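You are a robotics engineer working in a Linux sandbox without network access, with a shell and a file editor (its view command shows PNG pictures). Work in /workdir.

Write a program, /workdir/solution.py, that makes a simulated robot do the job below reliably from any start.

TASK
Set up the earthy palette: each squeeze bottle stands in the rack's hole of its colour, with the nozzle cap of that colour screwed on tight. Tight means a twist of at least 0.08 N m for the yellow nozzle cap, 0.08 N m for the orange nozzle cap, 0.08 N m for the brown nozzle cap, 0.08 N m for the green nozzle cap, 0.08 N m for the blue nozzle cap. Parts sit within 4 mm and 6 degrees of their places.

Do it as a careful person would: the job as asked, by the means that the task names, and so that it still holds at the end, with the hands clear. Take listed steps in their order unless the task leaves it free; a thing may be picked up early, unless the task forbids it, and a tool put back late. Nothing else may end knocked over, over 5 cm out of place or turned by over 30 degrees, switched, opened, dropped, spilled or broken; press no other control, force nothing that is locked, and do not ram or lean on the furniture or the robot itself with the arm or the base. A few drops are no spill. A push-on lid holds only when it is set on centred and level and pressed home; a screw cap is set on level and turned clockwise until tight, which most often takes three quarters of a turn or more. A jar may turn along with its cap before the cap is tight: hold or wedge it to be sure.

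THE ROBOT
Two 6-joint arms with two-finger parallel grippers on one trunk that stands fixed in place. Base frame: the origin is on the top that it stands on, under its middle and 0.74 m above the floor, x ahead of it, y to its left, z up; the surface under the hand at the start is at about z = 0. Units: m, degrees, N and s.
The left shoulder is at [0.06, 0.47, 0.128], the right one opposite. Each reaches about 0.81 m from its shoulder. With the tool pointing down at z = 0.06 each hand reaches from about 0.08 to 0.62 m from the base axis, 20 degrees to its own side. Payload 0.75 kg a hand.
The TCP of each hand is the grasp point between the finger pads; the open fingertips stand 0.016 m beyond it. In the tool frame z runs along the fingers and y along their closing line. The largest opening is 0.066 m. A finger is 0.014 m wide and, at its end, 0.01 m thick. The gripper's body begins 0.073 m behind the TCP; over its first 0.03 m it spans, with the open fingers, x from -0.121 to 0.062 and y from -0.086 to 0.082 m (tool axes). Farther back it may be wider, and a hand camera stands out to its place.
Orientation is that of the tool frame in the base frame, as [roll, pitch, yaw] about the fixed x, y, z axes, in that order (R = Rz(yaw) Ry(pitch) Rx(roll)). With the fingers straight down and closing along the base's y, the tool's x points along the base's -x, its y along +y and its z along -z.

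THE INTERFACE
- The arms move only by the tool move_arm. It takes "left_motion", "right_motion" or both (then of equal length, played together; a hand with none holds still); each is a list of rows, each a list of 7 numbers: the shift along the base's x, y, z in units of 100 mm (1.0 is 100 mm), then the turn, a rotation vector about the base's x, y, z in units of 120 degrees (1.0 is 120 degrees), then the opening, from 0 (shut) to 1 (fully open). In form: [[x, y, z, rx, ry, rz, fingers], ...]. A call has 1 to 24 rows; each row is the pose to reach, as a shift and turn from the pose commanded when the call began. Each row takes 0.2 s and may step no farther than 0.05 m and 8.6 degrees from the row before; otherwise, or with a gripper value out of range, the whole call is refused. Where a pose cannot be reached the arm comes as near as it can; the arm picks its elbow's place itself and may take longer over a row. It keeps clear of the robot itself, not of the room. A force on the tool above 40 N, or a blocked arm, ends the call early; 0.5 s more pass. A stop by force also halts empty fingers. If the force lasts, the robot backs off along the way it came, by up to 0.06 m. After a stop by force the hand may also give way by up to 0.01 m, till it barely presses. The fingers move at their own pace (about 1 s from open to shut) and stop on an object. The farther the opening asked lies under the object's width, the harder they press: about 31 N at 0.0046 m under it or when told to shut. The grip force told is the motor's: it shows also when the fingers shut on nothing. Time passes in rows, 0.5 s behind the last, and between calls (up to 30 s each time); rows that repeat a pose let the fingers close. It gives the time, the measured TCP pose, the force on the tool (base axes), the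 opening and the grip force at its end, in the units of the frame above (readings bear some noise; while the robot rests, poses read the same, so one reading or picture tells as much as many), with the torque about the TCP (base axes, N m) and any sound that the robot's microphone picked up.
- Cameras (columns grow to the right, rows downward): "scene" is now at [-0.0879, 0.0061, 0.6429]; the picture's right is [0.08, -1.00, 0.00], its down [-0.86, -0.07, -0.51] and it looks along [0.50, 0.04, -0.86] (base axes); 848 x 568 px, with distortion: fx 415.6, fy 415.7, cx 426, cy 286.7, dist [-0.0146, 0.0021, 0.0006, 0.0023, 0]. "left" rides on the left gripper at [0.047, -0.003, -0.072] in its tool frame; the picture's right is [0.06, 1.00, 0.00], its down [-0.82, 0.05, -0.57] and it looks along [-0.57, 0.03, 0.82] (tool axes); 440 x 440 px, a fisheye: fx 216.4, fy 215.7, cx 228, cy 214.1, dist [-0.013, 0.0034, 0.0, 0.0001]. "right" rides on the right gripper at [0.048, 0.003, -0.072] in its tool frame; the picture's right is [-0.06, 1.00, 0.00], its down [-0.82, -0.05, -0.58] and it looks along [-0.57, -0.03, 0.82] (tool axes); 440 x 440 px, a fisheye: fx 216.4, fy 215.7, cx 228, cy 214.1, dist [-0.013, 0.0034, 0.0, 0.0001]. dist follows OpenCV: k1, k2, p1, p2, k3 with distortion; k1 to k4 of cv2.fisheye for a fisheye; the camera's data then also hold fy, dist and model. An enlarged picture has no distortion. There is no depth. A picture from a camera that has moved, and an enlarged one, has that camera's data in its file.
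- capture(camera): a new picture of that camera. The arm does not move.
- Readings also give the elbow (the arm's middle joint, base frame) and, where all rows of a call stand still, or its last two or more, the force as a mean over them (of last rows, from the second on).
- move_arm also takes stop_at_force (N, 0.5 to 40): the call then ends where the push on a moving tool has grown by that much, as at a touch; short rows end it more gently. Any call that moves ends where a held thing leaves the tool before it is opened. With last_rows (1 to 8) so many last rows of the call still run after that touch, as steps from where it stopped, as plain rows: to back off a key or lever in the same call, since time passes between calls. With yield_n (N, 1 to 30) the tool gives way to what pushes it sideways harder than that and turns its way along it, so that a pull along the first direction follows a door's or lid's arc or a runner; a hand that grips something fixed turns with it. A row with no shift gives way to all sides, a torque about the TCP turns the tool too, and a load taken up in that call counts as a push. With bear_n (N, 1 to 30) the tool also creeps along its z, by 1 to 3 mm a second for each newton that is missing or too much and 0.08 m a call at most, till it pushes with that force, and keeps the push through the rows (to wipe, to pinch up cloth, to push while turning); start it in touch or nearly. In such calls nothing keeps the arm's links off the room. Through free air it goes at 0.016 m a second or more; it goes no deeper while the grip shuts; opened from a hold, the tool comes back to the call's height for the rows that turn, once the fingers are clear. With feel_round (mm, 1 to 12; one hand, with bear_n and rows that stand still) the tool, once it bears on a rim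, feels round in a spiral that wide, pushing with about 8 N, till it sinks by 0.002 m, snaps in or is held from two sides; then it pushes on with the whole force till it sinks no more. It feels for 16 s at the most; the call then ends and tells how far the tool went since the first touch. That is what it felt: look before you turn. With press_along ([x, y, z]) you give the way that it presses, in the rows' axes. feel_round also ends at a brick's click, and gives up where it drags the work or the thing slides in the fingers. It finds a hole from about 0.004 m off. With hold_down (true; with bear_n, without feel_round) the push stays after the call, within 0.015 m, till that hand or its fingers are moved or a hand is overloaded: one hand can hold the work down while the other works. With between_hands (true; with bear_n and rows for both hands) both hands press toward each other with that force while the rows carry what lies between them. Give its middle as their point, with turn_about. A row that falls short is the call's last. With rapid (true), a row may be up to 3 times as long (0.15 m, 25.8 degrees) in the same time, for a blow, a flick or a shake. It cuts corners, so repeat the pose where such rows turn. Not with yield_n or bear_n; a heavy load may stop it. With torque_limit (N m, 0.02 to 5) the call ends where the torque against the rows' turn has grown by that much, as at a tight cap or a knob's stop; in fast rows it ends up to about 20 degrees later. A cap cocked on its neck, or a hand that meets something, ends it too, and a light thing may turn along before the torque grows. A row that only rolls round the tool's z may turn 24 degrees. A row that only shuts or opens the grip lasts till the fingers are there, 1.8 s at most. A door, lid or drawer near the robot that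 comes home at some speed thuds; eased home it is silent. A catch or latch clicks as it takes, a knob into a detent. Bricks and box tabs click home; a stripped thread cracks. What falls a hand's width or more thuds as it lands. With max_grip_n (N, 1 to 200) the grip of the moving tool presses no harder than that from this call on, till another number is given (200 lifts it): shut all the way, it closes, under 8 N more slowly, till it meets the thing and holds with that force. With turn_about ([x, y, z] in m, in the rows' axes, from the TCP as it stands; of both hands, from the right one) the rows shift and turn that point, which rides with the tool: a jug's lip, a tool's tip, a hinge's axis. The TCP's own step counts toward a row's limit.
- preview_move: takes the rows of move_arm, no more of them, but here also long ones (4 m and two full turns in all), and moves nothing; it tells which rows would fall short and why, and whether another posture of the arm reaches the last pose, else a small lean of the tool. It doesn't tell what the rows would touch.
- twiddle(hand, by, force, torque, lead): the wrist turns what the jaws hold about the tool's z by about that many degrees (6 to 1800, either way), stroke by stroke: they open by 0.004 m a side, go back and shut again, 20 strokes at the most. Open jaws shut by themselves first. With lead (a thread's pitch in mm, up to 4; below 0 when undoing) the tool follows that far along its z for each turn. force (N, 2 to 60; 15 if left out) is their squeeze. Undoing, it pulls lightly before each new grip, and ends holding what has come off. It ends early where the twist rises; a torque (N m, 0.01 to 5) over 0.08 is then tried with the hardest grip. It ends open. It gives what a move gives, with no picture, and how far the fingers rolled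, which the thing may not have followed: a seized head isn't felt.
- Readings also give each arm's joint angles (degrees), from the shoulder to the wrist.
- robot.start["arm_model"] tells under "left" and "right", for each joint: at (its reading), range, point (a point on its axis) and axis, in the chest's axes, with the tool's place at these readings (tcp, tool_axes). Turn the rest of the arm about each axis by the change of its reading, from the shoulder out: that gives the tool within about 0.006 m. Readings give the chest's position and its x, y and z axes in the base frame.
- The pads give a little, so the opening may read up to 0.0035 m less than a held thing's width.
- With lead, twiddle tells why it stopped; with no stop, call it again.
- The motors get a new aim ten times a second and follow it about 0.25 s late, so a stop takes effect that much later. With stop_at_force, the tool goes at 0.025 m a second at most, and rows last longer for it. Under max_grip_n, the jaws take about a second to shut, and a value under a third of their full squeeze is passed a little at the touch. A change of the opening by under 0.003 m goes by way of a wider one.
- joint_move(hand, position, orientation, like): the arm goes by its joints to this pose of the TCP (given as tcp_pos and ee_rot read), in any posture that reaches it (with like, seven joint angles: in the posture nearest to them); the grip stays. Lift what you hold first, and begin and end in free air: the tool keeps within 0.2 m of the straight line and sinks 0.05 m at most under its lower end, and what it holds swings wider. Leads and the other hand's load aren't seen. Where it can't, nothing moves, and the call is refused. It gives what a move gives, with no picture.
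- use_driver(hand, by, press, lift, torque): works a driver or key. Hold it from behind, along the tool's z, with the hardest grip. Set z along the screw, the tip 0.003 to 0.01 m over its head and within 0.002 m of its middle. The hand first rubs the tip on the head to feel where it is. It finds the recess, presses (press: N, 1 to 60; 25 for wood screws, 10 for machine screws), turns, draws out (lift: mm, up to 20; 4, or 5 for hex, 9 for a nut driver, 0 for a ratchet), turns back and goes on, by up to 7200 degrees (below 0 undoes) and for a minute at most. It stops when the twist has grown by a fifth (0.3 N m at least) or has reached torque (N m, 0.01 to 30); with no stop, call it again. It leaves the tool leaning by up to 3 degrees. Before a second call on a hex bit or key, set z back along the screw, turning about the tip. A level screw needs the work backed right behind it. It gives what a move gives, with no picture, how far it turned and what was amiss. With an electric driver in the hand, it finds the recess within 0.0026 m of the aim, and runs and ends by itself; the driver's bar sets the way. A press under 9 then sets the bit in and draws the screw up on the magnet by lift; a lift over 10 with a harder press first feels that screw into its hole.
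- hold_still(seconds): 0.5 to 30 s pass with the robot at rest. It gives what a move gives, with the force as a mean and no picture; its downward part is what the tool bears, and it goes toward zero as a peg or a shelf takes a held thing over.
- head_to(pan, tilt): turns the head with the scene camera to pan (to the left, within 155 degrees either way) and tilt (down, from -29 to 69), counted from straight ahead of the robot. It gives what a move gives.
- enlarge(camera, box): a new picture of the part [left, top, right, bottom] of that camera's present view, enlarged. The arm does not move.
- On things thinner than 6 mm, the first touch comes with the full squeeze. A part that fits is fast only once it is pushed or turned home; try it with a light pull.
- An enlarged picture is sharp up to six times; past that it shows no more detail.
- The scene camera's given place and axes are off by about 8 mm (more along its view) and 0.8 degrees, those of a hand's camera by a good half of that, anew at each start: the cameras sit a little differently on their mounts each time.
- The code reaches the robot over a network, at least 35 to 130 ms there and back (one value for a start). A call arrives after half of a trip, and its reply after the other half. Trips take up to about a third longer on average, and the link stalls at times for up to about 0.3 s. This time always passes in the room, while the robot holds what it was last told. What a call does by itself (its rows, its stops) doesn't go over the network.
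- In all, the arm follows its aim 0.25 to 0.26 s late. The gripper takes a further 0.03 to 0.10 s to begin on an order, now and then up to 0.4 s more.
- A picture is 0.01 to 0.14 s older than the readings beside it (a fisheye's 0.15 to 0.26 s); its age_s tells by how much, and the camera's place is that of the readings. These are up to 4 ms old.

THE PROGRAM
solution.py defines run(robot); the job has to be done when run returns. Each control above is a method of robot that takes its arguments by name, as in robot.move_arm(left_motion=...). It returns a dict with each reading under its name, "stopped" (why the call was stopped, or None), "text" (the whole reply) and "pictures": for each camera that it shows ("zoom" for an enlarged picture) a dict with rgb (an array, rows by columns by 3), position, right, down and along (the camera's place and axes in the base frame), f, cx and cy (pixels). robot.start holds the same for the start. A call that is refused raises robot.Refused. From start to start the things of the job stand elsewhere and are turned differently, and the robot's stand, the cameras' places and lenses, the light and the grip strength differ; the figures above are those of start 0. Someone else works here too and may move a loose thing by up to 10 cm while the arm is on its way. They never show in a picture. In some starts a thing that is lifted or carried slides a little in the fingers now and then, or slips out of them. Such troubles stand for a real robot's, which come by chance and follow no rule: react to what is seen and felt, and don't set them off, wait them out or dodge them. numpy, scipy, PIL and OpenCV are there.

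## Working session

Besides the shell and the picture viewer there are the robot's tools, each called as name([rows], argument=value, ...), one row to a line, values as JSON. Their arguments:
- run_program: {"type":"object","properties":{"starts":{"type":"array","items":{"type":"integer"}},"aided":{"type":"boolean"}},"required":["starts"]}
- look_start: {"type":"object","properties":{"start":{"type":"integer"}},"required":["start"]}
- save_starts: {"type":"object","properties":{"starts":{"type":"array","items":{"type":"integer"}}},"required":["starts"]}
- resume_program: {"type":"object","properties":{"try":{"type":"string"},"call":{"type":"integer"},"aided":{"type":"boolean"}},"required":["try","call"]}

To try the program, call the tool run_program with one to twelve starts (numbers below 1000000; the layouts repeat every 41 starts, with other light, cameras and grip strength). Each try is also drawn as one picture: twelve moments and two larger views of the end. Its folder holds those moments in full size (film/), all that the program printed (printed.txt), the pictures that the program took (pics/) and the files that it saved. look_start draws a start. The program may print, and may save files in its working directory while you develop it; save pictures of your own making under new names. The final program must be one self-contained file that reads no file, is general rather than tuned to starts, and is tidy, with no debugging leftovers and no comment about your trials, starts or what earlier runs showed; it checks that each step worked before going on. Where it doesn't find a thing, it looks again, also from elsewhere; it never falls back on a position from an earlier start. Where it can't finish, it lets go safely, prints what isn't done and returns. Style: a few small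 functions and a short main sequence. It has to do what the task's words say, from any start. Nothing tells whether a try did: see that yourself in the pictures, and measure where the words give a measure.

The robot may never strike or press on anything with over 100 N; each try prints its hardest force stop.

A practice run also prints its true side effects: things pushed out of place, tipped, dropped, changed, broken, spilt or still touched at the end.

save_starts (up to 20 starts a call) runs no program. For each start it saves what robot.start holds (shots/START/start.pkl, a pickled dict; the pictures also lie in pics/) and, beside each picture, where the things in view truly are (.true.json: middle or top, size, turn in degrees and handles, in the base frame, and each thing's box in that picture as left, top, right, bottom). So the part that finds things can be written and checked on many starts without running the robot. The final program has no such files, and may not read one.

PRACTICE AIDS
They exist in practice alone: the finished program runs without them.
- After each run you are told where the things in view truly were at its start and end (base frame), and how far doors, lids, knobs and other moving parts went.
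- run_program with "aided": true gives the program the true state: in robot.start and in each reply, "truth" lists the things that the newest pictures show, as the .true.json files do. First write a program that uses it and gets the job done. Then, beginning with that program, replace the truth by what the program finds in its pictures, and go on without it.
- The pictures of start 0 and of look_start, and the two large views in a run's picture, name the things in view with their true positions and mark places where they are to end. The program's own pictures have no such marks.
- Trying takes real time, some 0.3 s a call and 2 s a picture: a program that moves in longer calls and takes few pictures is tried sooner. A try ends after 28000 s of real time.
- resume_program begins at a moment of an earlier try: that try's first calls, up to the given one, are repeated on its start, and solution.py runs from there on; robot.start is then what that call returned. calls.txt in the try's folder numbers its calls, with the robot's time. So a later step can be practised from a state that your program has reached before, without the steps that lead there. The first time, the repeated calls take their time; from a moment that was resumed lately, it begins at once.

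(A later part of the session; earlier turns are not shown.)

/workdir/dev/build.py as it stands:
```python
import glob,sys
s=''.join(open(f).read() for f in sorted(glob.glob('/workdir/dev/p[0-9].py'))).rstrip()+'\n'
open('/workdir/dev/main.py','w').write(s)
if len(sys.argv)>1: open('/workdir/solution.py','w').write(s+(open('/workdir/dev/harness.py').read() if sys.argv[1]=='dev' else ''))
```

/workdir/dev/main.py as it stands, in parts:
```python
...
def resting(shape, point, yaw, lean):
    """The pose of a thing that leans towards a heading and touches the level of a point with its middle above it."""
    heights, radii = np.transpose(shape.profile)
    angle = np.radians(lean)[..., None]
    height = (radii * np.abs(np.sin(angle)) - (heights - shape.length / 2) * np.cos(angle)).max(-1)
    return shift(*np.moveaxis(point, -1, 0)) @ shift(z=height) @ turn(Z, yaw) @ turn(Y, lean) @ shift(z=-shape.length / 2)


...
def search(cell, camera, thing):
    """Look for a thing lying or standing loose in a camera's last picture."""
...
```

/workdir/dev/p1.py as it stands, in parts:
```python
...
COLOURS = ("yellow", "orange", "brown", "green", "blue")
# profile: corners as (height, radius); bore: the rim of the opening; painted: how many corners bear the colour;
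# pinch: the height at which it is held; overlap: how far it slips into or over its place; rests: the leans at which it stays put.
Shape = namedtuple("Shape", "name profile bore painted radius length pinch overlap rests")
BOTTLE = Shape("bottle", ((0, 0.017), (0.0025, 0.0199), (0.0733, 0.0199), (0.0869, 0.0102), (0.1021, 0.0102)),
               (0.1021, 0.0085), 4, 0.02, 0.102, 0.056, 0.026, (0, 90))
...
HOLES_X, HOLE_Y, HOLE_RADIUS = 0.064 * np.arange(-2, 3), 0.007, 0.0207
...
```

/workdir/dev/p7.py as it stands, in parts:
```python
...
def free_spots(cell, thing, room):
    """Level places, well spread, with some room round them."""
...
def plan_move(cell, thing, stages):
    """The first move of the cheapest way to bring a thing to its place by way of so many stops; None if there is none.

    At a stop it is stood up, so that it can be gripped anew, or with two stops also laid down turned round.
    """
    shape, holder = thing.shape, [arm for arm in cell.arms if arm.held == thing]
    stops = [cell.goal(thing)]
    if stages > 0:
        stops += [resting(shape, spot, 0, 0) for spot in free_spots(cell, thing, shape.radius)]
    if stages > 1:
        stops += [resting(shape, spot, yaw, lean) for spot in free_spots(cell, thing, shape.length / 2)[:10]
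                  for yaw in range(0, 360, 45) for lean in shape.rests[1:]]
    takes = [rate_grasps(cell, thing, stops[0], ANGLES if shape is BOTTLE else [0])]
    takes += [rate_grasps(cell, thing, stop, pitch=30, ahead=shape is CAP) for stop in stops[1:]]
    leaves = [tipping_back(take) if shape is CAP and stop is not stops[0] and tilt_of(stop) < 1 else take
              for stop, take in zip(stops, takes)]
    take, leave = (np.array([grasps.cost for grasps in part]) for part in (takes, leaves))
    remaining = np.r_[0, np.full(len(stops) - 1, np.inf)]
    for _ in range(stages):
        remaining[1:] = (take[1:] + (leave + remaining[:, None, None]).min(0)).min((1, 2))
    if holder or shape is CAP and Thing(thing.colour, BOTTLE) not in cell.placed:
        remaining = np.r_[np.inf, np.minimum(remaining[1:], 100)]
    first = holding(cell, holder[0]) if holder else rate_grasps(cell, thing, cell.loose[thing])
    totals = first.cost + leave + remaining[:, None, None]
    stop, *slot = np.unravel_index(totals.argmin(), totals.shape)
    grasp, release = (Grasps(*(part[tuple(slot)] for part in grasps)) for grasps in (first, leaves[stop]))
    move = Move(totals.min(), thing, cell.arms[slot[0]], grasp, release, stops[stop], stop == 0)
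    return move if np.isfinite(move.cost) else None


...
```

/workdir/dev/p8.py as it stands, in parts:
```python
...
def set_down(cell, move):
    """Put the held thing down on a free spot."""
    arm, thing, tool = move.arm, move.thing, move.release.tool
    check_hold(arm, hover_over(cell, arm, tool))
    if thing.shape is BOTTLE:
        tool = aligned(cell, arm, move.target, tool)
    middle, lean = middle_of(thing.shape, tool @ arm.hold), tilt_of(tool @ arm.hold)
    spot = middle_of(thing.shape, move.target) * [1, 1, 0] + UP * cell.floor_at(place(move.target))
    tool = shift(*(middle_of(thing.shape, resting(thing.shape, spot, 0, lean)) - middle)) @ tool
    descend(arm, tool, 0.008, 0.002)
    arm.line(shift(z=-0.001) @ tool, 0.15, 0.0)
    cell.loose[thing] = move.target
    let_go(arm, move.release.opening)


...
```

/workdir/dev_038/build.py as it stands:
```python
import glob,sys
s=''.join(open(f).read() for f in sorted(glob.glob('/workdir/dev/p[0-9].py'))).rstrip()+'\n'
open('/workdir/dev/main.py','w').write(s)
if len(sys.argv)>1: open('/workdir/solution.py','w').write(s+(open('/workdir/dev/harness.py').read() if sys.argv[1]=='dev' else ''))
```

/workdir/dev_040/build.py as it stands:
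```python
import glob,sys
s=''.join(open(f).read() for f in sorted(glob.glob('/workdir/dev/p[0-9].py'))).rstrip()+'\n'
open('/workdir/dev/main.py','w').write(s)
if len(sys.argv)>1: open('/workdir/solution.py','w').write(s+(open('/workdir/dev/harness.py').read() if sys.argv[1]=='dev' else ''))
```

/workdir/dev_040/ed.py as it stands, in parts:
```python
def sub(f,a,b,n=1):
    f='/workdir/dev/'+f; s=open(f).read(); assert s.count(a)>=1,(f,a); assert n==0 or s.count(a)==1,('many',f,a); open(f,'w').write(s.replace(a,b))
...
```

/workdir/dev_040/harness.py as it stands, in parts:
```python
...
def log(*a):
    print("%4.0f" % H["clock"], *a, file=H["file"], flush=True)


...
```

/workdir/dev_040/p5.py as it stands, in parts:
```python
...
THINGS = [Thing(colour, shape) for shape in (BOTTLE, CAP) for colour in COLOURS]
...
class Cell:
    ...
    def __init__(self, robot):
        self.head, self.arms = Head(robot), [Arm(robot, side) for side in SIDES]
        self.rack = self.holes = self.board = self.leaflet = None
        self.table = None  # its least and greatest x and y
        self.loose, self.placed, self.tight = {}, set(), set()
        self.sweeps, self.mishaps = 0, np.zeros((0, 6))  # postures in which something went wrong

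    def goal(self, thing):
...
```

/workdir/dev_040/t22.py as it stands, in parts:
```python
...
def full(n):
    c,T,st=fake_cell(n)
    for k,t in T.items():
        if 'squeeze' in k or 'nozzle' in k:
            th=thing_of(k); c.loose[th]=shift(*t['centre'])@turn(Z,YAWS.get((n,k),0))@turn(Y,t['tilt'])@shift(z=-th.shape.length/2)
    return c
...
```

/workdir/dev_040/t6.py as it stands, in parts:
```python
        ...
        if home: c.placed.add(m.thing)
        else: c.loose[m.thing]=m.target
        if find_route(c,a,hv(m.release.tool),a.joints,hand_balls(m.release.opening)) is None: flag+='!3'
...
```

```bash
cd /workdir/runs; grep -n "MOVE\|SETBACK\|TIGHT \|sink False" 042_start106/log.txt | cut -c1-130; echo; grep -n -B6 -A6 "no free way" 042_start90/log.txt | cut -c1-170
```

```text
19: 121 MOVE yeB left cost 2.3 home lean 0 tilts [10. 10.] real 233
26: 173 MOVE orB left cost 2.7 home lean 0 tilts [10. 10.] real 290
31: 223 MOVE grB left cost 3.0 home lean 0 tilts [20. 20.] real 361
36: 264 MOVE brB left cost 9.9 [460. 225.  14.] lean 0 tilts [41.5 50. ] real 441
39: 311 MOVE brB left cost 2.6 home lean 0 tilts [10. 10.] real 496
44: 349 MOVE blB left cost 4.5 [160.  45.   0.] lean 0 tilts [0. 0.] real 558
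47: 387 MOVE blB right cost 2.3 home lean 0 tilts [10. 10.] real 599
52: 426 MOVE blC right cost 2.2 home lean 0 tilts [0. 0.] real 651
56: 432 SETBACK the blue cap is no longer there
58: 441 MOVE blC right cost 2.2 home lean 0 tilts [0. 0.] real 672
72: 527 TIGHT blC rel 226.0
74: 530 MOVE yeC right cost 4.6 [235.   0.  14.] lean 0 tilts [0. 0.] real 814
78: 577 MOVE yeC left cost 2.3 home lean 0 tilts [0. 0.] real 864
92: 666 TIGHT yeC rel 103.0
93: 669 MOVE orC right cost 4.8 [235.   0.  14.] lean 0 tilts [10. 10.] real 988
97: 706 MOVE orC left cost 2.6 home lean 0 tilts [0. 0.] real 1027
112: 792 TIGHT orC rel 164.0
113: 795 MOVE grC right cost 6.8 [ 475. -300.   14.] lean 0 tilts [10. 10.] real 1221
116: 844 MOVE grC right cost 4.3 home lean 0 tilts [0. 0.] real 1267
129: 926 TIGHT grC rel 174.0
130: 930 MOVE brC right cost 22.3 [258.    0.   28.2] lean 90 tilts [23.3  0. ] real 1389
135: 987 MOVE brC right cost 22.2 [258.    0.   28.2] lean 90 tilts [23.6  0. ] real 1469
140:1053 MOVE brC right cost 22.2 [258.    0.   28.2] lean 90 tilts [23.6  0. ] real 1548
145:1116 MOVE brC right cost 22.3 [258.    0.   28.2] lean 90 tilts [23.2  0. ] real 1634
150:1181 MOVE brC left cost 22.2 [258.    0.   28.2] lean 90 tilts [23.6  0. ] real 1723
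155:1247 MOVE brC left cost 22.2 [258.    0.   28.2] lean 90 tilts [23.3  0. ] real 1806
160:1311 MOVE brC left cost 22.2 [258.    0.   28.2] lean 90 tilts [23.2  0. ] real 1881
165:1376 MOVE brC right cost 22.2 [258.    0.   28.2] lean 90 tilts [23.3  0. ] real 1963
170:1444 MOVE brC left cost 22.2 [258.    0.   28.2] lean 90 tilts [23.2  0. ] real 2034
175:1504 MOVE brC left cost 22.3 [258.    0.   28.2] lean 90 tilts [23.6  0. ] real 2102
178:1566 MOVE brC left cost 19.3 [400. 330.  14.] lean 0 tilts [50. 40.] real 2144
181:1610 MOVE brC left cost 14.4 home lean 0 tilts [0. 0.] real 2181
186:1644    sink False [-1.1  0.9  4.1] true rel [-1.  2. 69.] tilts 1 1
196:1714 TIGHT brC rel 91.0

35- 254   locate orB [ 4.1 -5.4  1.1] tilt 0/0 v033
36- 270    hold [ 0.4 -0.3 -0.4] tilt 1/0 pinch [-3.4  1.   4.1] [ -9.7   0.  -56.5] True v034
37- 280    sink True [-0.3 -0.1 -0.8] 
38- 287    in place orB 0.68 v035
39- 287 MOVE yeB left cost 5.9 home lean 0 tilts [48.4 40. ] real 450
40- 295   locate yeB [2.6 2.5 0.4] tilt 90/90 v036
41: 305 SETBACK there is no free way for the left arm
42- 305 RECOVER
43- 318 MOVE yeB left cost 4.4 [130.  15.   0.] lean 0 tilts [-1. 40.] real 520
44- 329    hold [ 1.3  2.1 -0.7] tilt 1/1 pinch [-1.   1.5  8. ] [ 36.9   0.4 -43.8] True v037
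45- 343 MOVE yeB right cost 2.3 home lean 0 tilts [0. 0.] real 559
46- 352   locate yeB [-0.4  1.9  2.1] tilt 0/0 v038
47- 362    hold [ 0.2 -0.7 -0.1] tilt 1/0 pinch [1.3 1.6 8.2] [  0.5  -0.7 -57.3] True v039
```

```bash
cd /workdir/runs; sed -n 130,182p 042_start106/log.txt | cut -c1-170; sed -n 120,200p ../dev/harness.py; cat ../dev/fake.py
```

```text
 930 MOVE brC right cost 22.3 [258.    0.   28.2] lean 90 tilts [23.3  0. ] real 1389
 959   locate brC [-0.4 -0.1 -1.1] tilt 114/113 v068
 969    hold [-0.6 -0.3 -0.7] tilt 90/89 pinch [ 0.6 -2.2  7.4] [-57.3  -0.   -0.4] True v069
 987   doubted brC  [8.3 0.5 3.2] tilt 90/113
 987   locate brC [-0.6 -0.3 -0.2] tilt 114/113 v070
 987 MOVE brC right cost 22.2 [258.    0.   28.2] lean 90 tilts [23.6  0. ] real 1469
1021   locate brC [-0.2 -0.2 -1.9] tilt 114/113 v071
1034    hold [-1.2  0.4 -0.8] tilt 90/89 pinch [ 0.6 -2.   5.1] [-57.3   0.1  -0.4] True v072
1053   doubted brC  [ 7.3 -0.5  3.2] tilt 90/113
1053   locate brC [-0.8 -0.9 -0.2] tilt 114/113 v073
1053 MOVE brC right cost 22.2 [258.    0.   28.2] lean 90 tilts [23.6  0. ] real 1548
1085   locate brC [-0.3 -0.8 -1.1] tilt 114/113 v074
1099    hold [-1.   0.1 -0.4] tilt 90/90 pinch [-2.  -1.7  8.3] [-57.3  -0.7  -0.1] True v075
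1116   doubted brC  [6.3 0.5 3.2] tilt 90/113
1116   locate brC [-0.4 -0.3 -0.3] tilt 113/113 v076
1116 MOVE brC right cost 22.3 [258.    0.   28.2] lean 90 tilts [23.2  0. ] real 1634
1151   locate brC [ 0.  -0.  -1.4] tilt 114/113 v077
1164    hold [-1.3  0.2 -0.6] tilt 89/89 pinch [-0.6 -1.9  6.8] [-57.3   1.5  -1.1] True v078
1181   doubted brC  [5.3 0.5 3.2] tilt 90/113
1181   locate brC [-1.2 -0.   0.6] tilt 114/113 v079
1181 MOVE brC left cost 22.2 [258.    0.   28.2] lean 90 tilts [23.6  0. ] real 1723
1217   locate brC [-0.4 -0.2 -0.2] tilt 113/113 v080
1230    hold [-0.1 -0.3 -0. ] tilt 89/89 pinch [-0.7 -0.5  6.6] [-57.3   0.8  -1.1] True v081
1247   doubted brC  [ 6.3 -0.5  3.2] tilt 90/113
1247   locate brC [-0.9 -0.7  0.3] tilt 113/113 v082
1247 MOVE brC left cost 22.2 [258.    0.   28.2] lean 90 tilts [23.3  0. ] real 1806
1283   locate brC [-0.3 -0.8 -0. ] tilt 113/113 v083
1294    hold [-0.1 -0.3  0.7] tilt 88/89 pinch [-0.7 -0.9  7.5] [-57.3   0.5  -1.5] True v084
1311   doubted brC  [ 6.3 -1.5  3.2] tilt 90/113
1311   locate brC [-0.2 -0.1 -0.8] tilt 113/113 v085
1311 MOVE brC left cost 22.2 [258.    0.   28.2] lean 90 tilts [23.2  0. ] real 1881
1347   locate brC [-0.1 -0.7 -0.7] tilt 114/113 v086
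1358    hold [-0.5 -0.8  0.2] tilt 88/89 pinch [ 0.3 -0.9  6.9] [-57.3   0.8  -1.7] True v087
1376   doubted brC  [ 6.3 -0.5  3.2] tilt 90/113
1376   locate brC [-0.5 -0.7 -0.2] tilt 113/113 v088
1376 MOVE brC right cost 22.2 [258.    0.   28.2] lean 90 tilts [23.3  0. ] real 1963
1412   locate brC [-0.1 -0.3 -1.2] tilt 114/113 v089
1426    hold [-1.  -0.3 -0.9] tilt 90/89 pinch [ 1.5 -2.2  8.3] [-57.3   0.5   0.1] True v090
1444   doubted brC  [ 6.3 -0.5  3.2] tilt 90/113
1444   locate brC [-0.9 -0.7  0.4] tilt 113/113 v091
1444 MOVE brC left cost 22.2 [258.    0.   28.2] lean 90 tilts [23.2  0. ] real 2034
1474   locate brC [-0.2 -0.9 -0.1] tilt 113/113 v092
1485    hold [-0.9  0.   0.9] tilt 89/90 pinch [-1.5 -0.8  5.8] [-57.3   1.6  -0.8] True v093
1504   doubted brC  [ 5.3 -0.5  3.2] tilt 90/113
1504   locate brC [-1.3 -0.6  0.3] tilt 114/113 v094
1504 MOVE brC left cost 22.3 [258.    0.   28.2] lean 90 tilts [23.6  0. ] real 2102
1536   locate brC [-0.6 -0.9 -0.2] tilt 113/113 v095
1549    hold [-0.3 -0.4  0.9] tilt 89/90 pinch [-0.2 -0.7  5.4] [-57.3   1.4  -0.7] True v096
1566 MOVE brC left cost 19.3 [400. 330.  14.] lean 0 tilts [50. 40.] real 2144
1579   locate brC [ 0.6 -1.2  0.8] tilt 90/90 v097
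1597    hold [-0.5 -0.1  0. ] tilt 2/2 pinch [-1.   0.5  8.6] [ 37.8  -0.3 -43. ] True v098
1610 MOVE brC left cost 14.4 home lean 0 tilts [0. 0.] real 2181
1619   locate brC [-1.2 -0.4  0.5] tilt 0/0 v099
wrap("find_rack", lambda r, view, *a: log("  find_rack %.2f" % r.share, rack_err(r.pose)))
wrap("adjust", lambda r, cell, s: (H.update(cal=H.get("cal", "") + " %.2f:%.1f" % (s[-1][2].share, r.max())), keep(s[-1][1])))
wrap("locate", lambda r, cell, view, thing, point, reach: log("  locate", short(thing), terr(thing, r) if r is not None else "NONE", keep(view, what=short(thing), point=point, reach=reach, cell=cell_state(cell))))
wrap("next_move", lambda m, cell, things: m and log("MOVE", short(m.thing), m.arm.side, "cost %.1f" % m.cost, "home" if m.final else place(m.target) * 1000, "lean %.0f" % tilt_of(m.target), "tilts", np.array([-1 if cell.held() else 180 - tilt_of(m.grasp.tool), 180 - tilt_of(m.release.tool)]), "real %.0f" % (time.time() - H["t0"])))
wrap("check_hold", lambda r, arm, view: log("   hold", terr(arm.held, arm.tool @ arm.hold), "pinch", place(arm.hold @ shift(z=arm.held.shape.pinch)) * 1000, arm.hold[:3, 2] * 57.3, r, keep(view, what=short(arm.held), tool=arm.tool, hold=arm.hold, prior=H["prior"], in_front=H["front"], cell=cell_state(H["cell"]))), before=lambda arm, view: H.update(prior=arm.hold, front=view.in_front))
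wrap("neck_of", lambda r, cell, view, t: log("   neck", terr(Thing(t.colour, BOTTLE), r @ shift(z=CAP.overlap - BOTTLE.length)), "off hole", (place(r) - place(cell.goal(t))) * 1000, "rack", rack_err(cell.rack)))
wrap("sink", on_sink)
wrap("fit_in_place", lambda r, cell, view, t: (r.share or sys._getframe(2).f_code.co_name != "locate") and log("   in place", short(t), "%.2f" % r.share, keep(view, what=short(t), cell=cell_state(cell))))
wrap("spin", lambda r, arm, angle: angle > 0 and log("    spin %.0f tz %.2f" % (angle, arm.twist), H["reply"][arm.side + "_contact_force"], H["truth"].get(tname(H["cap"]), {}).get("centre"), rel_yaw(H["cap"])), owner=Arm)
def rel_yaw(cap):
    a, b = (H["truth"].get(tname(t), {}).get("yaw") for t in (cap, Thing(cap.colour, BOTTLE)))
    return None if a is None or b is None else (b - a) % 360
wrap("tighten", lambda r, cell, cap: log("TIGHT", short(cap), "rel", rel_yaw(cap)), before=lambda cell, cap: (H.update(cap=cap), log("TIGHTEN", short(cap), "rel", rel_yaw(cap))))
wrap("admitted", lambda r, cell, arm, t, tool: (abs(r - tool).max() > 1e-6 or arm.opening < 2 * t.shape.radius + 0.007) and log("   admitted", step_between(tool, r) * [1e3, 1e3, 1e3, 1, 1, 1], arm.opening))
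def on_setback(self, text):
    log("SETBACK", text[:250])
    H["setbacks"] = H.get("setbacks", 0) + 1
    if H["setbacks"] > MAX_SETBACKS:
        raise RuntimeError("too many setbacks")


MAX_SETBACKS = 10
wrap("__init__", before=on_setback, owner=Setback)
wrap("still_there", lambda r, view, t, pose: r or log("  doubted", short(t), "placed" * (t in H["cell"].placed), terr(t, pose)))
def audit(r, cell):
    new = cell.placed - H.setdefault("audited", set())
    H["audited"] |= new
    for t in new:
        fit_in_place(cell, cell.head.close_up(place(cell.goal(t))), t)
wrap("survey", audit)
wrap("recover", before=lambda cell: log("RECOVER"))
wrap("sweep", before=lambda cell: log("SWEEP", [short(t) for t in cell.missing()]))
wrap("__init__", lambda r, cell, robot: H.update(cell=cell), owner=Cell)
job = run


def run(robot):
    H["file"], H["trace"], H["t0"] = open("log.txt", "w"), open("trace.txt", "w"), time.time()
    H["moves"] = open("moves.bin", "wb")
    try:
        job(Spy(robot))
    except Exception:
        log(traceback.format_exc())
        print("CRASH", traceback.format_exc().strip().split("\n")[-1][:100])
    log("END real %.0f cpu %.0f calls %d" % (time.time() - H["t0"], time.process_time(), H["calls"]))
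from util import *
import main
class FakeArm:
    def __init__(s,side): s.side=side; s.joints=parked(side); s.width=s.opening=WIDEST; s.held=None; s.hold=None
def thing_of(k): return Thing(k.split()[0],BOTTLE if 'squeeze' in k else CAP)
def fake_cell(n):
    st,T=shot(n); c=Cell.__new__(Cell); c.arms=[FakeArm(s) for s in SIDES]
    c.rack=true_top(T['paint bottle rack']); c.mishaps=np.zeros((0,6)); c.holes=dict(zip(COLOURS,HOLES_X)); c.loose={}; c.placed=set(); c.tight=set()
    lf=T['palette leaflet']['centre'] if 'palette leaflet' in T else [.57,0,0]
    c.board=true_top(T['bottle work board']) if 'bottle work board' in T else shift(.306,-.03,.014)@turn(Z,-90)
    c.leaflet=shift(lf[0]-.0965,lf[1],0)@turn(Z,-90)@turn(X,62)
    b=place(c.board); c.table=np.array([[-.05,b[1]-.62],[b[0]+.365,b[1]+.62]])
    F=pickle.load(open('/workdir/dev/furn.pkl','rb'))[n]; c.board=F['board']; c.table=F['table'].copy(); c.table[0,1]=max(c.table[0,1],c.table[1,1]-1.26)
    if n!=18: c.leaflet=F['leaflet']
    return c,T,st
def loadview(f):
    d=pickle.load(open(f,'rb')); v=View.__new__(View); v.__dict__.update(d); v.rgb=v.rgb.astype(np.float32); v.tones=np.log(v.rgb+10); v.light=(v.rgb/255)**2.2; v.in_front=d.get('in_front',v.blockers[:28 if v.size[0]==440 else 0]); return v
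def unshort(k): return Thing([c for c in COLOURS if c[:2]==k[:2]][0],BOTTLE if k[2]=='B' else CAP)
def cell_from(st):
    c=Cell.__new__(Cell); c.arms=[FakeArm(s) for s in SIDES]; c.__dict__.update(st); c.mishaps=np.zeros((0,6)); c.holes=dict(zip(COLOURS,HOLES_X))
    c.loose={unshort(k):p for k,p in st['loose'].items()}; c.placed=set(map(unshort,st['placed'])); c.tight=set(map(unshort,st['tight'])); return c
```

```bash
cd /workdir/dev; cat > t41.py <<'EOF'
import glob,re,sys,collections
out=collections.defaultdict(list)
for d in sorted(sum([glob.glob('/workdir/runs/%s_*'%r) for r in sys.argv[1:]],[])):
    L=open(d+'/log.txt').read().split('\n')
    for i,l in enumerate(L):
        m=re.search(r'MOVE (\w+) \w+ cost \S+ \[.*?\] lean (\d+)',l)
        if not m: continue
        t=m[1]; hold=None; res=None
        for k in L[i+1:]:
            if 'SETBACK' in k and hold is None: break
            h=re.search(r'hold \[.*?\] tilt (\d+)/(\d+)',k)
            if h and hold is None: hold=int(h[2]); continue
            g=re.search(r'locate %s \[.*?\] tilt (\d+)/(\d+)'%t,k)
            if g and hold is not None: res=int(g[2]); break
        if res is not None: out[t[2],int(m[2]),round(hold/10)*10,res].append(d[14:])
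for k in sorted(out): print('kind %s planned %d held at %d ended %d'%k,len(out[k]),sorted(set(out[k]))[:4] if abs(k[1]-k[3])>5 else '')
EOF
python t41.py 036 037 038 039 040 041 042
```

```text
kind B planned 0 held at 0 ended 0 40 
kind B planned 90 held at 90 ended 90 24 
kind B planned 90 held at 100 ended 90 1 
kind C planned 0 held at 0 ended 0 168 
kind C planned 0 held at 10 ended 0 12 
kind C planned 0 held at 20 ended 0 20 
kind C planned 90 held at 90 ended 90 23 
kind C planned 90 held at 90 ended 91 1 
kind C planned 90 held at 90 ended 113 26 ['036_start14', '036_start19', '036_start6', '037_start3']
```

```bash
cd /workdir/dev; cat > e8.py <<'EOF'
from ed import *
sub('p7.py','''        stops += [resting(shape, spot, yaw, lean) for spot in free_spots(cell, thing, shape.length / 2)[:10]
                  for yaw in range(0, 360, 45) for lean in shape.rests[1:]]
''','''        stops += [resting(shape, spot, yaw, shape.rests[-1]) for spot in free_spots(cell, thing, shape.length / 2)[:10]
                  for yaw in range(0, 360, 45 if shape is BOTTLE else 30)]
''')
sub('p7.py','''    At a stop it is stood up, so that it can be gripped anew, or with two stops also laid down turned round.
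''','''    At a stop it is stood up, so that it can be gripped anew, or with two stops also laid down turned round.
    A stop that it has had before costs more.
''')
sub('p7.py','''    remaining = np.r_[0, np.full(len(stops) - 1, np.inf)]
''','''    for earlier in cell.stops[thing]:
        leave[np.abs(stops - earlier).max((1, 2)) < 0.02] += 4
    remaining = np.r_[0, np.full(len(stops) - 1, np.inf)]
''')
sub('p5.py','''        self.loose, self.placed, self.tight = {}, set(), set()
''','''        self.loose, self.placed, self.tight = {}, set(), set()
        self.stops = {thing: [] for thing in THINGS}  # where each has been put down on its way
''')
sub('p8.py','''    cell.loose[thing] = move.target
''','''    cell.loose[thing] = move.target
    cell.stops[thing].append(move.target)
''')
sub('p1.py','rests: the leans at which it stays put.','rests: the leans at which it stays put, the steadiest last.')
sub('fake.py',"c.mishaps=np.zeros((0,6)); c.holes=dict(zip(COLOURS,HOLES_X)); c.loose={}","c.mishaps=np.zeros((0,6)); c.stops={t:[] for t in THINGS}; c.holes=dict(zip(COLOURS,HOLES_X)); c.loose={}")
sub('fake.py',"c.__dict__.update(st);","c.__dict__.update(st); c.stops={t:[] for t in THINGS};")
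sub('t6.py',"else: c.loose[m.thing]=m.target","else: c.loose[m.thing]=m.target; c.stops[m.thing].append(m.target)")
EOF
python e8.py; python build.py; export OMP_NUM_THREADS=1; (timeout 570 python t6.py 24 4 6 8 11 > t6_new_a.out 2>&1 &  timeout 570 python t6.py 17 14 19 20 22 > t6_new_b.out 2>&1; wait); cat t6_new_a.out t6_new_b.out | cut -c1-200
```

```text
24 96s far 0.546 17 brB_>:11r blB>:4 yeC>:5 orC>:5 grC>:5 brC_>L:25 brC_>:23 brC:14  
4 116s far 0.490 15 brB_>L:9 grC>:5 blC>:5 yeC_>L:13 yeC_>:10  
6 106s far 0.548 14 grC>:5 grB_>L:11r orC:14 yeC_>L:16 yeC_>:14  
8 137s far 0.504 16 grC>:5 blC>:5 yeC_>L:17 yeC_>:11 brC_>L:22r brC_>:12  
11 91s far 0.547 13 orC>:17 orC:15 yeC_>L:13 yeC_>:11  
17 114s far 0.530 17 grB_>:13r yeC>:5 orC>:7 brC_>L:25 brC_>:23 brC:14 grC_>L:13 grC_>:10  
14 169s far 0.552 16 yeC>:5 brC_>L:17r blC_>:20 brC_>:10 blC:15 grC_>L:13 grC_>:11  
19 107s far 0.416 16 blB_>L:12rr grC:8 yeC>:5 orC>:4 brC>:4 blC_>L:14 blC_>:11  
20 69s far 0.534 15 blB>:4 yeC>:5 grC>:9 orC_>L:26 orC_>:23 orC:14  
```

```bash
cd /workdir/dev; python build.py dev
```

```text
(no output)
```

run_program(starts=[147,222,143,86,101,129,131,137], aided=true)

```text
start 147: the program ran to its end; ended at 1063 s after 584 calls; force stops 0; side effects: none; picture: runs/043_start147/film.png
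truly, at the start (base frame, m): paint bottle rack middle [0.339, 0.005, 0.031], turned -90.0 degrees; yellow squeeze bottle middle [0.424, 0.074, 0.065], turned -89.0 degrees; orange squeeze bottle middle [0.555, 0.298, 0.051], turned -150.0 degrees; brown squeeze bottle middle [0.397, 0.46, 0.02], turned 1.0 degrees; green squeeze bottle middle [0.238, 0.107, 0.065], turned 176.0 degrees; blue squeeze bottle middle [0.343, 0.456, 0.051], turned 121.0 degrees; yellow nozzle cap middle [0.348, -0.36, 0.037], turned -79.0 degrees; orange nozzle cap middle [0.467, -0.317, 0.037], turned 92.0 degrees; brown nozzle cap middle [0.145, -0.188, 0.011], turned -105.0 degrees; green nozzle cap middle [0.484, -0.095, 0.037], turned 49.0 degrees; blue nozzle cap middle [0.352, -0.275, 0.037], turned 94.0 degrees; folded yellow t-shirt middle [0.209, 0.839, 0.031], turned -89.0 degrees; folded yellow t-shirt middle [0.201, 0.842, 0.01], turned -91.0 degrees; orange tray middle [0.454, 0.897, 0.015], turned -90.0 degrees; bottle work board middle [0.346, 0.005, 0.007], turned -90.0 degrees; palette leaflet middle [0.634, 0.033, 0.133], turned -89.0 degrees
truly, at the end (base frame, m): paint bottle rack middle [0.339, 0.004, 0.031], turned -90.0 degrees; yellow squeeze bottle middle [0.345, 0.132, 0.073], turned 177.0 degrees; orange squeeze bottle middle [0.347, 0.069, 0.073], turned -164.0 degrees; brown squeeze bottle middle [0.347, 0.005, 0.073], turned 56.0 degrees; green squeeze bottle middle [0.347, -0.061, 0.073], turned -171.0 degrees; blue squeeze bottle middle [0.346, -0.125, 0.073], turned -133.0 degrees; yellow nozzle cap middle [0.345, 0.132, 0.133], turned -93.0 degrees; orange nozzle cap middle [0.347, 0.069, 0.133], turned 132.0 degrees; brown nozzle cap middle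 [0.347, 0.005, 0.133], turned 2.0 degrees; green nozzle cap middle [0.347, -0.061, 0.133], turned 86.0 degrees; blue nozzle cap middle [0.346, -0.125, 0.133], turned -23.0 degrees
Done.

start 222: the program ran to its end; ended at 1173 s after 625 calls; force stops 0; side effects: none; picture: runs/043_start222/film.png
truly, at the start (base frame, m): paint bottle rack middle [0.302, -0.002, 0.031], turned -90.0 degrees; yellow squeeze bottle middle [0.178, 0.297, 0.065], turned 43.0 degrees; orange squeeze bottle middle [0.114, 0.16, 0.051], turned 42.0 degrees; brown squeeze bottle middle [0.434, 0.392, 0.051], turned 166.0 degrees; green squeeze bottle middle [0.198, 0.443, 0.02], turned -22.0 degrees; blue squeeze bottle middle [0.414, -0.019, 0.065], turned -99.0 degrees; yellow nozzle cap middle [0.188, -0.185, 0.037], turned 74.0 degrees; orange nozzle cap middle [0.375, -0.091, 0.037], turned 114.0 degrees; brown nozzle cap middle [0.105, -0.063, 0.011], turned 102.0 degrees; green nozzle cap middle [0.515, -0.353, 0.011], turned -69.0 degrees; blue nozzle cap middle [0.414, -0.336, 0.037], turned 102.0 degrees; bottle work board middle [0.309, -0.002, 0.007], turned -90.0 degrees; palette leaflet middle [0.582, 0.006, 0.133], turned -90.0 degrees
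truly, at the end (base frame, m): paint bottle rack middle [0.302, -0.004, 0.031], turned -90.0 degrees; yellow squeeze bottle middle [0.309, 0.124, 0.073], turned 24.0 degrees; orange squeeze bottle middle [0.308, 0.061, 0.073], turned 48.0 degrees; brown squeeze bottle middle [0.31, -0.004, 0.073], turned 141.0 degrees; green squeeze bottle middle [0.31, -0.068, 0.073], turned 160.0 degrees; blue squeeze bottle middle [0.31, -0.132, 0.073], turned -114.0 degrees; yellow nozzle cap middle [0.309, 0.124, 0.133], turned 123.0 degrees; orange nozzle cap middle [0.308, 0.061, 0.133], turned 36.0 degrees; brown nozzle cap middle [0.31, -0.004, 0.133], turned 43.0 degrees; green nozzle cap middle [0.31, -0.068, 0.133], turned -131.0 degrees; blue nozzle cap middle [0.31, -0.132, 0.133], turned 92.0 degrees
Done.

start 143: the program ran to its end; ended at 998 s after 555 calls; force stops 0; side effects: none; picture: runs/043_start143/film.png
truly, at the start (base frame, m): paint bottle rack middle [0.306, -0.054, 0.031], turned -102.0 degrees; yellow squeeze bottle middle [0.396, 0.285, 0.065], turned 61.0 degrees; orange squeeze bottle middle [0.105, 0.052, 0.065], turned 63.0 degrees; brown squeeze bottle middle [0.162, -0.063, 0.065], turned 32.0 degrees; green squeeze bottle middle [0.139, 0.252, 0.065], turned -24.0 degrees; blue squeeze bottle middle [0.392, 0.354, 0.051], turned -147.0 degrees; yellow nozzle cap middle [0.373, -0.297, 0.037], turned -174.0 degrees; orange nozzle cap middle [0.046, -0.27, 0.011], turned -93.0 degrees; brown nozzle cap middle [0.179, -0.364, 0.037], turned -30.0 degrees; green nozzle cap middle [0.208, -0.448, 0.023], turned 155.0 degrees; blue nozzle cap middle [0.12, -0.175, 0.037], turned -11.0 degrees; bottle work board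 middle [0.259, -0.052, 0.007], turned -90.0 degrees; palette leaflet middle [0.527, -0.052, 0.133], turned -90.0 degrees
truly, at the end (base frame, m): paint bottle rack middle [0.305, -0.053, 0.031], turned -102.0 degrees; yellow squeeze bottle middle [0.338, 0.071, 0.073], turned -5.0 degrees; orange squeeze bottle middle [0.325, 0.009, 0.073], turned 85.0 degrees; brown squeeze bottle middle [0.312, -0.054, 0.073], turned -35.0 degrees; green squeeze bottle middle [0.298, -0.117, 0.073], turned -35.0 degrees; blue squeeze bottle middle [0.284, -0.18, 0.073], turned 151.0 degrees; yellow nozzle cap middle [0.338, 0.071, 0.133], turned -138.0 degrees; orange nozzle cap middle [0.325, 0.009, 0.133], turned -158.0 degrees; brown nozzle cap middle [0.312, -0.054, 0.133], turned -22.0 degrees; green nozzle cap middle [0.298, -0.117, 0.133], turned 145.0 degrees; blue nozzle cap middle [0.284, -0.18, 0.133], turned -73.0 degrees; palette leaflet middle [0.527, -0.052, 0.133], turned -90.0 degrees
Done.

start 86: the program ran to its end; ended at 999 s after 549 calls; force stops 0; side effects: none; picture: runs/043_start86/film.png
truly, at the start (base frame, m): paint bottle rack middle [0.278, -0.04, 0.031], turned 104.0 degrees; yellow squeeze bottle middle [0.14, 0.117, 0.065], turned -61.0 degrees; orange squeeze bottle middle [0.385, 0.208, 0.065], turned 68.0 degrees; brown squeeze bottle middle [0.501, 0.366, 0.02], turned 92.0 degrees; green squeeze bottle middle [0.256, 0.416, 0.051], turned -102.0 degrees; blue squeeze bottle middle [0.164, 0.376, 0.051], turned -21.0 degrees; yellow nozzle cap middle [0.299, -0.441, 0.011], turned 25.0 degrees; orange nozzle cap middle [0.201, -0.354, 0.037], turned -2.0 degrees; brown nozzle cap middle [0.433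, -0.337, 0.037], turned -33.0 degrees; green nozzle cap middle [0.317, -0.325, 0.037], turned -60.0 degrees; blue nozzle cap middle [0.195, -0.297, 0.037], turned 175.0 degrees; bottle work board middle [0.287, -0.014, 0.007], turned -89.0 degrees; palette leaflet middle [0.573, -0.032, 0.133], turned -90.0 degrees
truly, at the end (base frame, m): paint bottle rack middle [0.278, -0.04, 0.031], turned 104.0 degrees; yellow squeeze bottle middle [0.301, -0.167, 0.073], turned -75.0 degrees; orange squeeze bottle middle [0.287, -0.105, 0.073], turned 79.0 degrees; brown squeeze bottle middle [0.272, -0.043, 0.073], turned -111.0 degrees; green squeeze bottle middle [0.257, 0.02, 0.073], turned 167.0 degrees; blue squeeze bottle middle [0.242, 0.083, 0.073], turned -60.0 degrees; yellow nozzle cap middle [0.301, -0.167, 0.133], turned -75.0 degrees; orange nozzle cap middle [0.287, -0.105, 0.133], turned -15.0 degrees; brown nozzle cap middle [0.272, -0.043, 0.133], turned -28.0 degrees; green nozzle cap middle [0.257, 0.02, 0.133], turned -172.0 degrees; blue nozzle cap middle [0.242, 0.083, 0.133], turned 55.0 degrees
Done.

start 101: the program ran to its end; ended at 1084 s after 650 calls; force stops 0; side effects: none; picture: runs/043_start101/film.png
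truly, at the start (base frame, m): paint bottle rack middle [0.238, 0.176, 0.031], turned 2.0 degrees; yellow squeeze bottle middle [0.49, 0.391, 0.051], turned 173.0 degrees; orange squeeze bottle middle [0.221, 0.305, 0.065], turned -52.0 degrees; brown squeeze bottle middle [0.328, 0.308, 0.065], turned -38.0 degrees; green squeeze bottle middle [0.318, 0.413, 0.065], turned 120.0 degrees; blue squeeze bottle middle [0.551, 0.322, 0.02], turned 89.0 degrees; yellow nozzle cap middle [0.327, -0.348, 0.023], turned -7.0 degrees; orange nozzle cap middle [0.424, -0.277, 0.037], turned -69.0 degrees; brown nozzle cap middle [0.311, -0.247, 0.037], turned 176.0 degrees; green nozzle cap middle [0.341, -0.017, 0.037], turned -163.0 degrees; blue nozzle cap middle [0.522, -0.265, 0.011], turned -64.0 degrees; bottle work board middle [0.309, 0.048, 0.007], turned -90.0 degrees; palette leaflet middle [0.579, 0.036, 0.133], turned -91.0 degrees
truly, at the end (base frame, m): paint bottle rack middle [0.238, 0.176, 0.031], turned 0.0 degrees; yellow squeeze bottle middle [0.111, 0.183, 0.073], turned 168.0 degrees; orange squeeze bottle middle [0.175, 0.183, 0.073], turned -21.0 degrees; brown squeeze bottle middle [0.239, 0.184, 0.073], turned -33.0 degrees; green squeeze bottle middle [0.301, 0.184, 0.073], turned 132.0 degrees; blue squeeze bottle middle [0.365, 0.185, 0.073], turned 142.0 degrees; yellow nozzle cap middle [0.111, 0.183, 0.133], turned 38.0 degrees; orange nozzle cap middle [0.175, 0.183, 0.133], turned -15.0 degrees; brown nozzle cap middle [0.239, 0.184, 0.133], turned -101.0 degrees; green nozzle cap middle [0.301, 0.184, 0.133], turned -115.0 degrees; blue nozzle cap middle [0.365, 0.185, 0.133], turned 55.0 degrees
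Done.

start 129: the program ran to its end; ended at 953 s after 496 calls; force stops 0; side effects: none; picture: runs/043_start129/film.png
truly, at the start (base frame, m): paint bottle rack middle [0.331, -0.067, 0.031], turned -102.0 degrees; yellow squeeze bottle middle [0.347, 0.228, 0.065], turned -19.0 degrees; orange squeeze bottle middle [0.238, 0.248, 0.065], turned 129.0 degrees; brown squeeze bottle middle [0.088, 0.264, 0.02], turned 92.0 degrees; green squeeze bottle middle [0.549, 0.303, 0.02], turned 89.0 degrees; blue squeeze bottle middle [0.171, 0.135, 0.065], turned -60.0 degrees; yellow nozzle cap middle [0.076, -0.237, 0.011], turned -152.0 degrees; orange nozzle cap middle [0.328, -0.293, 0.037], turned 152.0 degrees; brown nozzle cap middle [0.169, -0.145, 0.037], turned 75.0 degrees; green nozzle cap middle [0.444, 0.015, 0.037], turned -165.0 degrees; blue nozzle cap middle [0.224, -0.272, 0.037], turned 110.0 degrees; bottle work board middle [0.309, -0.002, 0.007], turned -90.0 degrees; palette leaflet middle [0.577, -0.002, 0.133], turned -90.0 degrees
truly, at the end (base frame, m): paint bottle rack middle [0.33, -0.068, 0.031], turned -102.0 degrees; yellow squeeze bottle middle [0.363, 0.056, 0.073], turned -38.0 degrees; orange squeeze bottle middle [0.35, -0.008, 0.073], turned 124.0 degrees; brown squeeze bottle middle [0.337, -0.071, 0.073], turned -150.0 degrees; green squeeze bottle middle [0.324, -0.134, 0.073], turned 44.0 degrees; blue squeeze bottle middle [0.308, -0.196, 0.073], turned -73.0 degrees; yellow nozzle cap middle [0.363, 0.056, 0.133], turned 41.0 degrees; orange nozzle cap middle [0.35, -0.008, 0.133], turned -142.0 degrees; brown nozzle cap middle [0.337, -0.071, 0.133], turned 38.0 degrees; green nozzle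 cap middle [0.324, -0.134, 0.133], turned 96.0 degrees; blue nozzle cap middle [0.308, -0.196, 0.133], turned 58.0 degrees
Done.

start 131: the program ran to its end; ended at 818 s after 392 calls; force stops 0; side effects: none; picture: runs/043_start131/film.png
truly, at the start (base frame, m): paint bottle rack middle [0.295, 0.017, 0.031], turned 46.0 degrees; yellow squeeze bottle middle [0.122, 0.222, 0.02], turned -88.0 degrees; orange squeeze bottle middle [0.542, 0.329, 0.051], turned 76.0 degrees; brown squeeze bottle middle [0.436, 0.207, 0.065], turned 44.0 degrees; green squeeze bottle middle [0.273, 0.211, 0.065], turned 33.0 degrees; blue squeeze bottle middle [0.227, 0.361, 0.065], turned -163.0 degrees; yellow nozzle cap middle [0.264, -0.373, 0.011], turned -6.0 degrees; orange nozzle cap middle [0.484, -0.213, 0.037], turned 11.0 degrees; brown nozzle cap middle [0.152, -0.282, 0.011], turned -148.0 degrees; green nozzle cap middle [0.537, -0.252, 0.023], turned -115.0 degrees; blue nozzle cap middle [0.429, -0.31, 0.037], turned 91.0 degrees; bottle work board middle [0.359, 0.048, 0.007], turned -90.0 degrees; palette leaflet middle [0.627, 0.048, 0.133], turned -90.0 degrees
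truly, at the end (base frame, m): paint bottle rack middle [0.295, 0.017, 0.031], turned 46.0 degrees; yellow squeeze bottle middle [0.201, -0.07, 0.073], turned -127.0 degrees; orange squeeze bottle middle [0.247, -0.023, 0.073], turned 34.0 degrees; brown squeeze bottle middle [0.29, 0.021, 0.073], turned 89.0 degrees; green squeeze bottle middle [0.335, 0.069, 0.073], turned 36.0 degrees; blue squeeze bottle middle [0.378, 0.114, 0.073], turned 118.0 degrees; yellow nozzle cap middle [0.264, -0.373, 0.011], turned -6.0 degrees; orange nozzle cap middle [0.247, -0.023, 0.133], turned 1.0 degrees; brown nozzle cap middle [0.152, -0.282, 0.011], turned -148.0 degrees; green nozzle cap middle [0.335, 0.069, 0.133], turned -9.0 degrees; blue nozzle cap middle [0.378, 0.114, 0.133], turned 69.0 degrees
Setback: there is no free way for the left arm
Not done: yellow cap, brown cap

start 137: the program ran to its end; ended at 1072 s after 580 calls; force stops 1, the hardest at 40 N; side effects: none; picture: runs/043_start137/film.png
truly, at the start (base frame, m): paint bottle rack middle [0.34, 0.142, 0.031], turned -75.0 degrees; yellow squeeze bottle middle [0.398, 0.485, 0.02], turned 179.0 degrees; orange squeeze bottle middle [0.315, 0.364, 0.065], turned -173.0 degrees; brown squeeze bottle middle [0.465, 0.192, 0.065], turned -67.0 degrees; green squeeze bottle middle [0.172, 0.196, 0.051], turned -172.0 degrees; blue squeeze bottle middle [0.27, 0.496, 0.02], turned 1.0 degrees; yellow nozzle cap middle [0.425, -0.067, 0.037], turned 92.0 degrees; orange nozzle cap middle [0.218, -0.06, 0.037], turned -68.0 degrees; brown nozzle cap middle [0.348, -0.382, 0.011], turned 74.0 degrees; green nozzle cap middle [0.412, -0.372, 0.011], turned -164.0 degrees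; blue nozzle cap middle [0.311, -0.371, 0.014], turned -1.0 degrees; bottle work board middle [0.359, 0.048, 0.007], turned -90.0 degrees; palette leaflet middle [0.627, 0.048, 0.133], turned -90.0 degrees
truly, at the end (base frame, m): paint bottle rack middle [0.339, 0.143, 0.031], turned -75.0 degrees; yellow squeeze bottle middle [0.314, 0.27, 0.073], turned -104.0 degrees; orange squeeze bottle middle [0.331, 0.207, 0.073], turned 156.0 degrees; brown squeeze bottle middle [0.346, 0.146, 0.073], turned -101.0 degrees; green squeeze bottle middle [0.361, 0.084, 0.073], turned 163.0 degrees; blue squeeze bottle middle [0.38, 0.021, 0.073], turned -54.0 degrees; yellow nozzle cap middle [0.314, 0.27, 0.133], turned 123.0 degrees; orange nozzle cap middle [0.331, 0.207, 0.133], turned -52.0 degrees; brown nozzle cap middle [0.346, 0.146, 0.133], turned 26.0 degrees; green nozzle cap middle [0.361, 0.084, 0.133], turned -133.0 degrees; blue nozzle cap middle [0.38, 0.021, 0.133], turned 144.0 degrees
Setback: the left arm was stopped: stopped in row 3 (left hand): the force on the tool passed its limit at 40 N (the readings are from after the stop); the commanded pose is now the measured one
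Setback: the left arm was stopped: out of reach
Done.
```

```bash
cd /workdir/runs; head -20 043_start131/log.txt | cut -c1-200; grep -n "MOVE\|SETBACK\|TIGHT \|sink False\|SWEEP\|NONE\|doubted\|END" 043_start131/log.txt | cut -c1-130; tail -8 043_start131/log.txt | cut -c1-160; echo; grep -n -B5 -A8 "passed its" 043_start137/log.txt | cut -c1-200; grep -B4 -A4 "passed its" 043_start137/trace.txt | cut -c1-180
```

```text
   4   find_rack 0.97 [-10.9 -10.1  19.9  -0.3  -0.   -0.5]
  15   find_rack 0.95 [18.  14.  -2.5  3.3 -4.  -2.7]
  67   find_rack 0.86 [-25.8  20.6  -5.9   4.9   6.1  -3.4]
 119   sightings  0.92:0.4 0.95:0.4 0.90:0.5 0.87:0.8 0.95:1.8 0.87:2.2 0.86:2.3 0.85:2.4 0.92:2.4 0.90:2.4 0.81:2.4 0.82:2.4 0.80:2.5 holes ok True
 119   cal scene [  9.4   1.8 -20.5   0.3  -0.1  -0.2] [119.  106.7  92.2]
 119   cal left [ 0.4  0.1 -0.6 -4.1 -0.5 -1.8  1.3 -0.1  5.1 -0.2  0.2 -0.1] [157.  139.2 118.6]
 119   cal right [ 1.8  0.3  0.4 -7.   1.6 -2.9  3.1  4.9 -0.   0.5 -0.1 -0.2] [152.  132.6 109.7]
 119   rack [-1.2 -7.4  0.   0.  -0.  -0.8] board [-0.6 -7.9  7. ] leaflet [ -88.6  -10.4 -133. ] table [  30. -590.  705.  660.]
 119   locate yeB [2.3 2.  0.1] tilt 88/90 v014
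 119   locate orB [ 4.1 -3.6 -0.2] tilt 0/0 v015
 119   locate brB [-0.6 -3.3  1.8] tilt 0/0 v016
 119   locate grB [ 0.7 -1.   1.7] tilt 0/0 v017
 119   locate blB [ 3.3 -0.6  1.3] tilt 0/0 v018
 119   locate yeC [-6.   0.5  0.2] tilt 113/113 v019
 119   locate orC [-4.  -2.4  0.1] tilt 0/0 v020
 119   locate brC [-4.9  2.   0.1] tilt 113/113 v021
 119   locate grC [-4.6 -3.1  0. ] tilt 0/0 v022
 119   locate blC [-4.7 -1.9 -0.4] tilt 0/0 v023
 119 MOVE grB left cost 2.2 home lean 0 tilts [10. 10.] real 208
 148   locate grB [2.5 0.8 2.6] tilt 0/0 v024
19: 119 MOVE grB left cost 2.2 home lean 0 tilts [10. 10.] real 208
24: 175 MOVE blB left cost 2.3 home lean 0 tilts [0. 0.] real 255
29: 209 MOVE brB left cost 2.3 home lean 0 tilts [10. 10.] real 293
34: 246 MOVE orB left cost 2.6 home lean 0 tilts [10. 10.] real 329
39: 283 MOVE yeB left cost 5.9 home lean 0 tilts [48.5 40. ] real 367
41: 299 SETBACK there is no free way for the left arm
43: 312 MOVE yeB left cost 4.4 [130.   0.   0.] lean 0 tilts [-1. 40.] real 413
45: 336 MOVE yeB right cost 2.3 home lean 0 tilts [0. 0.] real 435
50: 368 MOVE orC right cost 2.4 home lean 0 tilts [0. 0.] real 470
64: 452 TIGHT orC rel 33.0
65: 456 MOVE grC right cost 5.6 [100.  60.   0.] lean 0 tilts [10. 10.] real 568
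68: 511 MOVE grC left cost 2.6 home lean 0 tilts [0. 0.] real 605
81: 590 TIGHT grC rel 45.0
82: 593 MOVE blC right cost 5.0 [100.  60.   0.] lean 0 tilts [0. 0.] real 692
85: 642 MOVE blC left cost 2.5 home lean 0 tilts [0. 0.] real 724
98: 724 TIGHT blC rel 49.0
99: 727 END real 1058 cpu 287 calls 392
 681    in place blC 0.79 v056
 694     spin 320 tz 0.04 [-4.9, 3.1, 12.4] [0.38, 0.115, 0.136] 7.0
 708     spin 320 tz 0.05 [5.8, -9.2, 20.1] [0.38, 0.114, 0.133] 326.0
 719     spin 60 tz 0.13 [-2.2, 3.7, 16.6] [0.38, 0.115, 0.133] 26.0
 720     spin 20 tz 0.16 [-1.0, 0.4, 19.5] [0.378, 0.115, 0.133] 37.0
 721     spin 20 tz 0.28 [-3.7, 3.3, 15.9] [0.378, 0.115, 0.133] 49.0
 724 TIGHT blC rel 49.0
 727 END real 1058 cpu 287 calls 392

127- 954    in place blC 0.87 v069
128- 954 TIGHTEN blC rel 162.0
129- 960    in place blC 0.79 v070
130- 972     spin 320 tz 0.00 [5.7, -9.2, 19.1] [0.379, 0.022, 0.136] 120.0
131- 990     spin 320 tz 0.00 [13.3, -19.1, 23.6] [0.377, 0.022, 0.133] 80.0
132:1002 SETBACK the left arm was stopped: stopped in row 3 (left hand): the force on the tool passed its limit at 40 N (the readings are from after the stop); the commanded pose is now the measured o
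133-1004 RECOVER
134-1008 SHORT ['left hand out of reach, approached as far as the arm can: row 1 (row 1: joint 3 at its end (1 is at the shoulder); short by 0.013 m and 2.0 degrees)']
135-1008 SETBACK the left arm was stopped: out of reach
136-1008 RECOVER
137-1014 TIGHTEN blC rel 79.0
138-1020    in place blC 0.81 v071
139-1034     spin 320 tz 0.13 [4.1, -5.1, 17.9] [0.38, 0.021, 0.133] 154.0
140-1048     spin 320 tz 0.15 [-4.3, 6.9, 13.7] [0.38, 0.021, 0.133] 155.0
532 997.3 l 2 [377.4  16.3 129.7] q [ 56.4  44.5  39.9  -3.7  94.9 160.7] F [16.8, -25.6, 4.2] T [0.2, 0.04, 0.01] w 42.5 
533 998.3 l 2 [379.5  14.5 132.6] q [ 56.2  44.5  39.5  -3.5  94.6 160.7] F [-11.5, 16.4, -8.2] T [-0.32, -0.28, 0.0] w 42.5 
534 999.3 l 2 [378.9  16.8 128.4] q [ 56.2  44.6  40.1  -3.7  94.6 160.7] F [1.5, -1.4, 5.4] T [-0.19, 0.01, -0.04] w 42.5 
535 1000.5 l 1 [378.1  17.7 125.5] q [ 56.3  45.   40.   -3.8  95.  160.7] F [-1.7, 2.6, 3.4] T [-0.09, 0.0, -0.03] w 27.3 
536 1002.5 l 3 [377.4  17.5 125.4] q [ 56.3  44.5  40.9  -3.8  94.4 160.7] F [-0.7, 1.4, 0.3] T [0.12, 0.07, -0.01] w 27.2 stopped in row 3 (left hand): the force on the tool passe
537 1003.5 l 2 [379.3  15.2 136.1] q [ 56.3  45.9  36.3  -3.8  97.4 160.5] F [-18.7, 28.1, -9.5] T [-0.18, -0.12, 0.0] w 27.2 
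538 1004.6 l 1 [380.   14.  134.1] q [ 56.3  45.9  36.6  -3.8  96.8 160.5] F [7.1, -10.9, 4.9] T [0.31, 0.22, 0.03] w 42.3 
539 1006.9 l 8 [383.5   9.6 224.8] q [ 56.2  45.7  19.4  -3.8 105.  160.4] F [11.1, -17.7, 4.8] T [0.26, 0.21, 0.0] w 42.3 
540 1007.9 l 21 [387.   15.6 235.8] q [ 55.6  45.6  17.4  -3.8 106.4 158.3] F [9.4, -15.0, 4.3] T [0.38, 0.2, 0.1] w 42.3 
```

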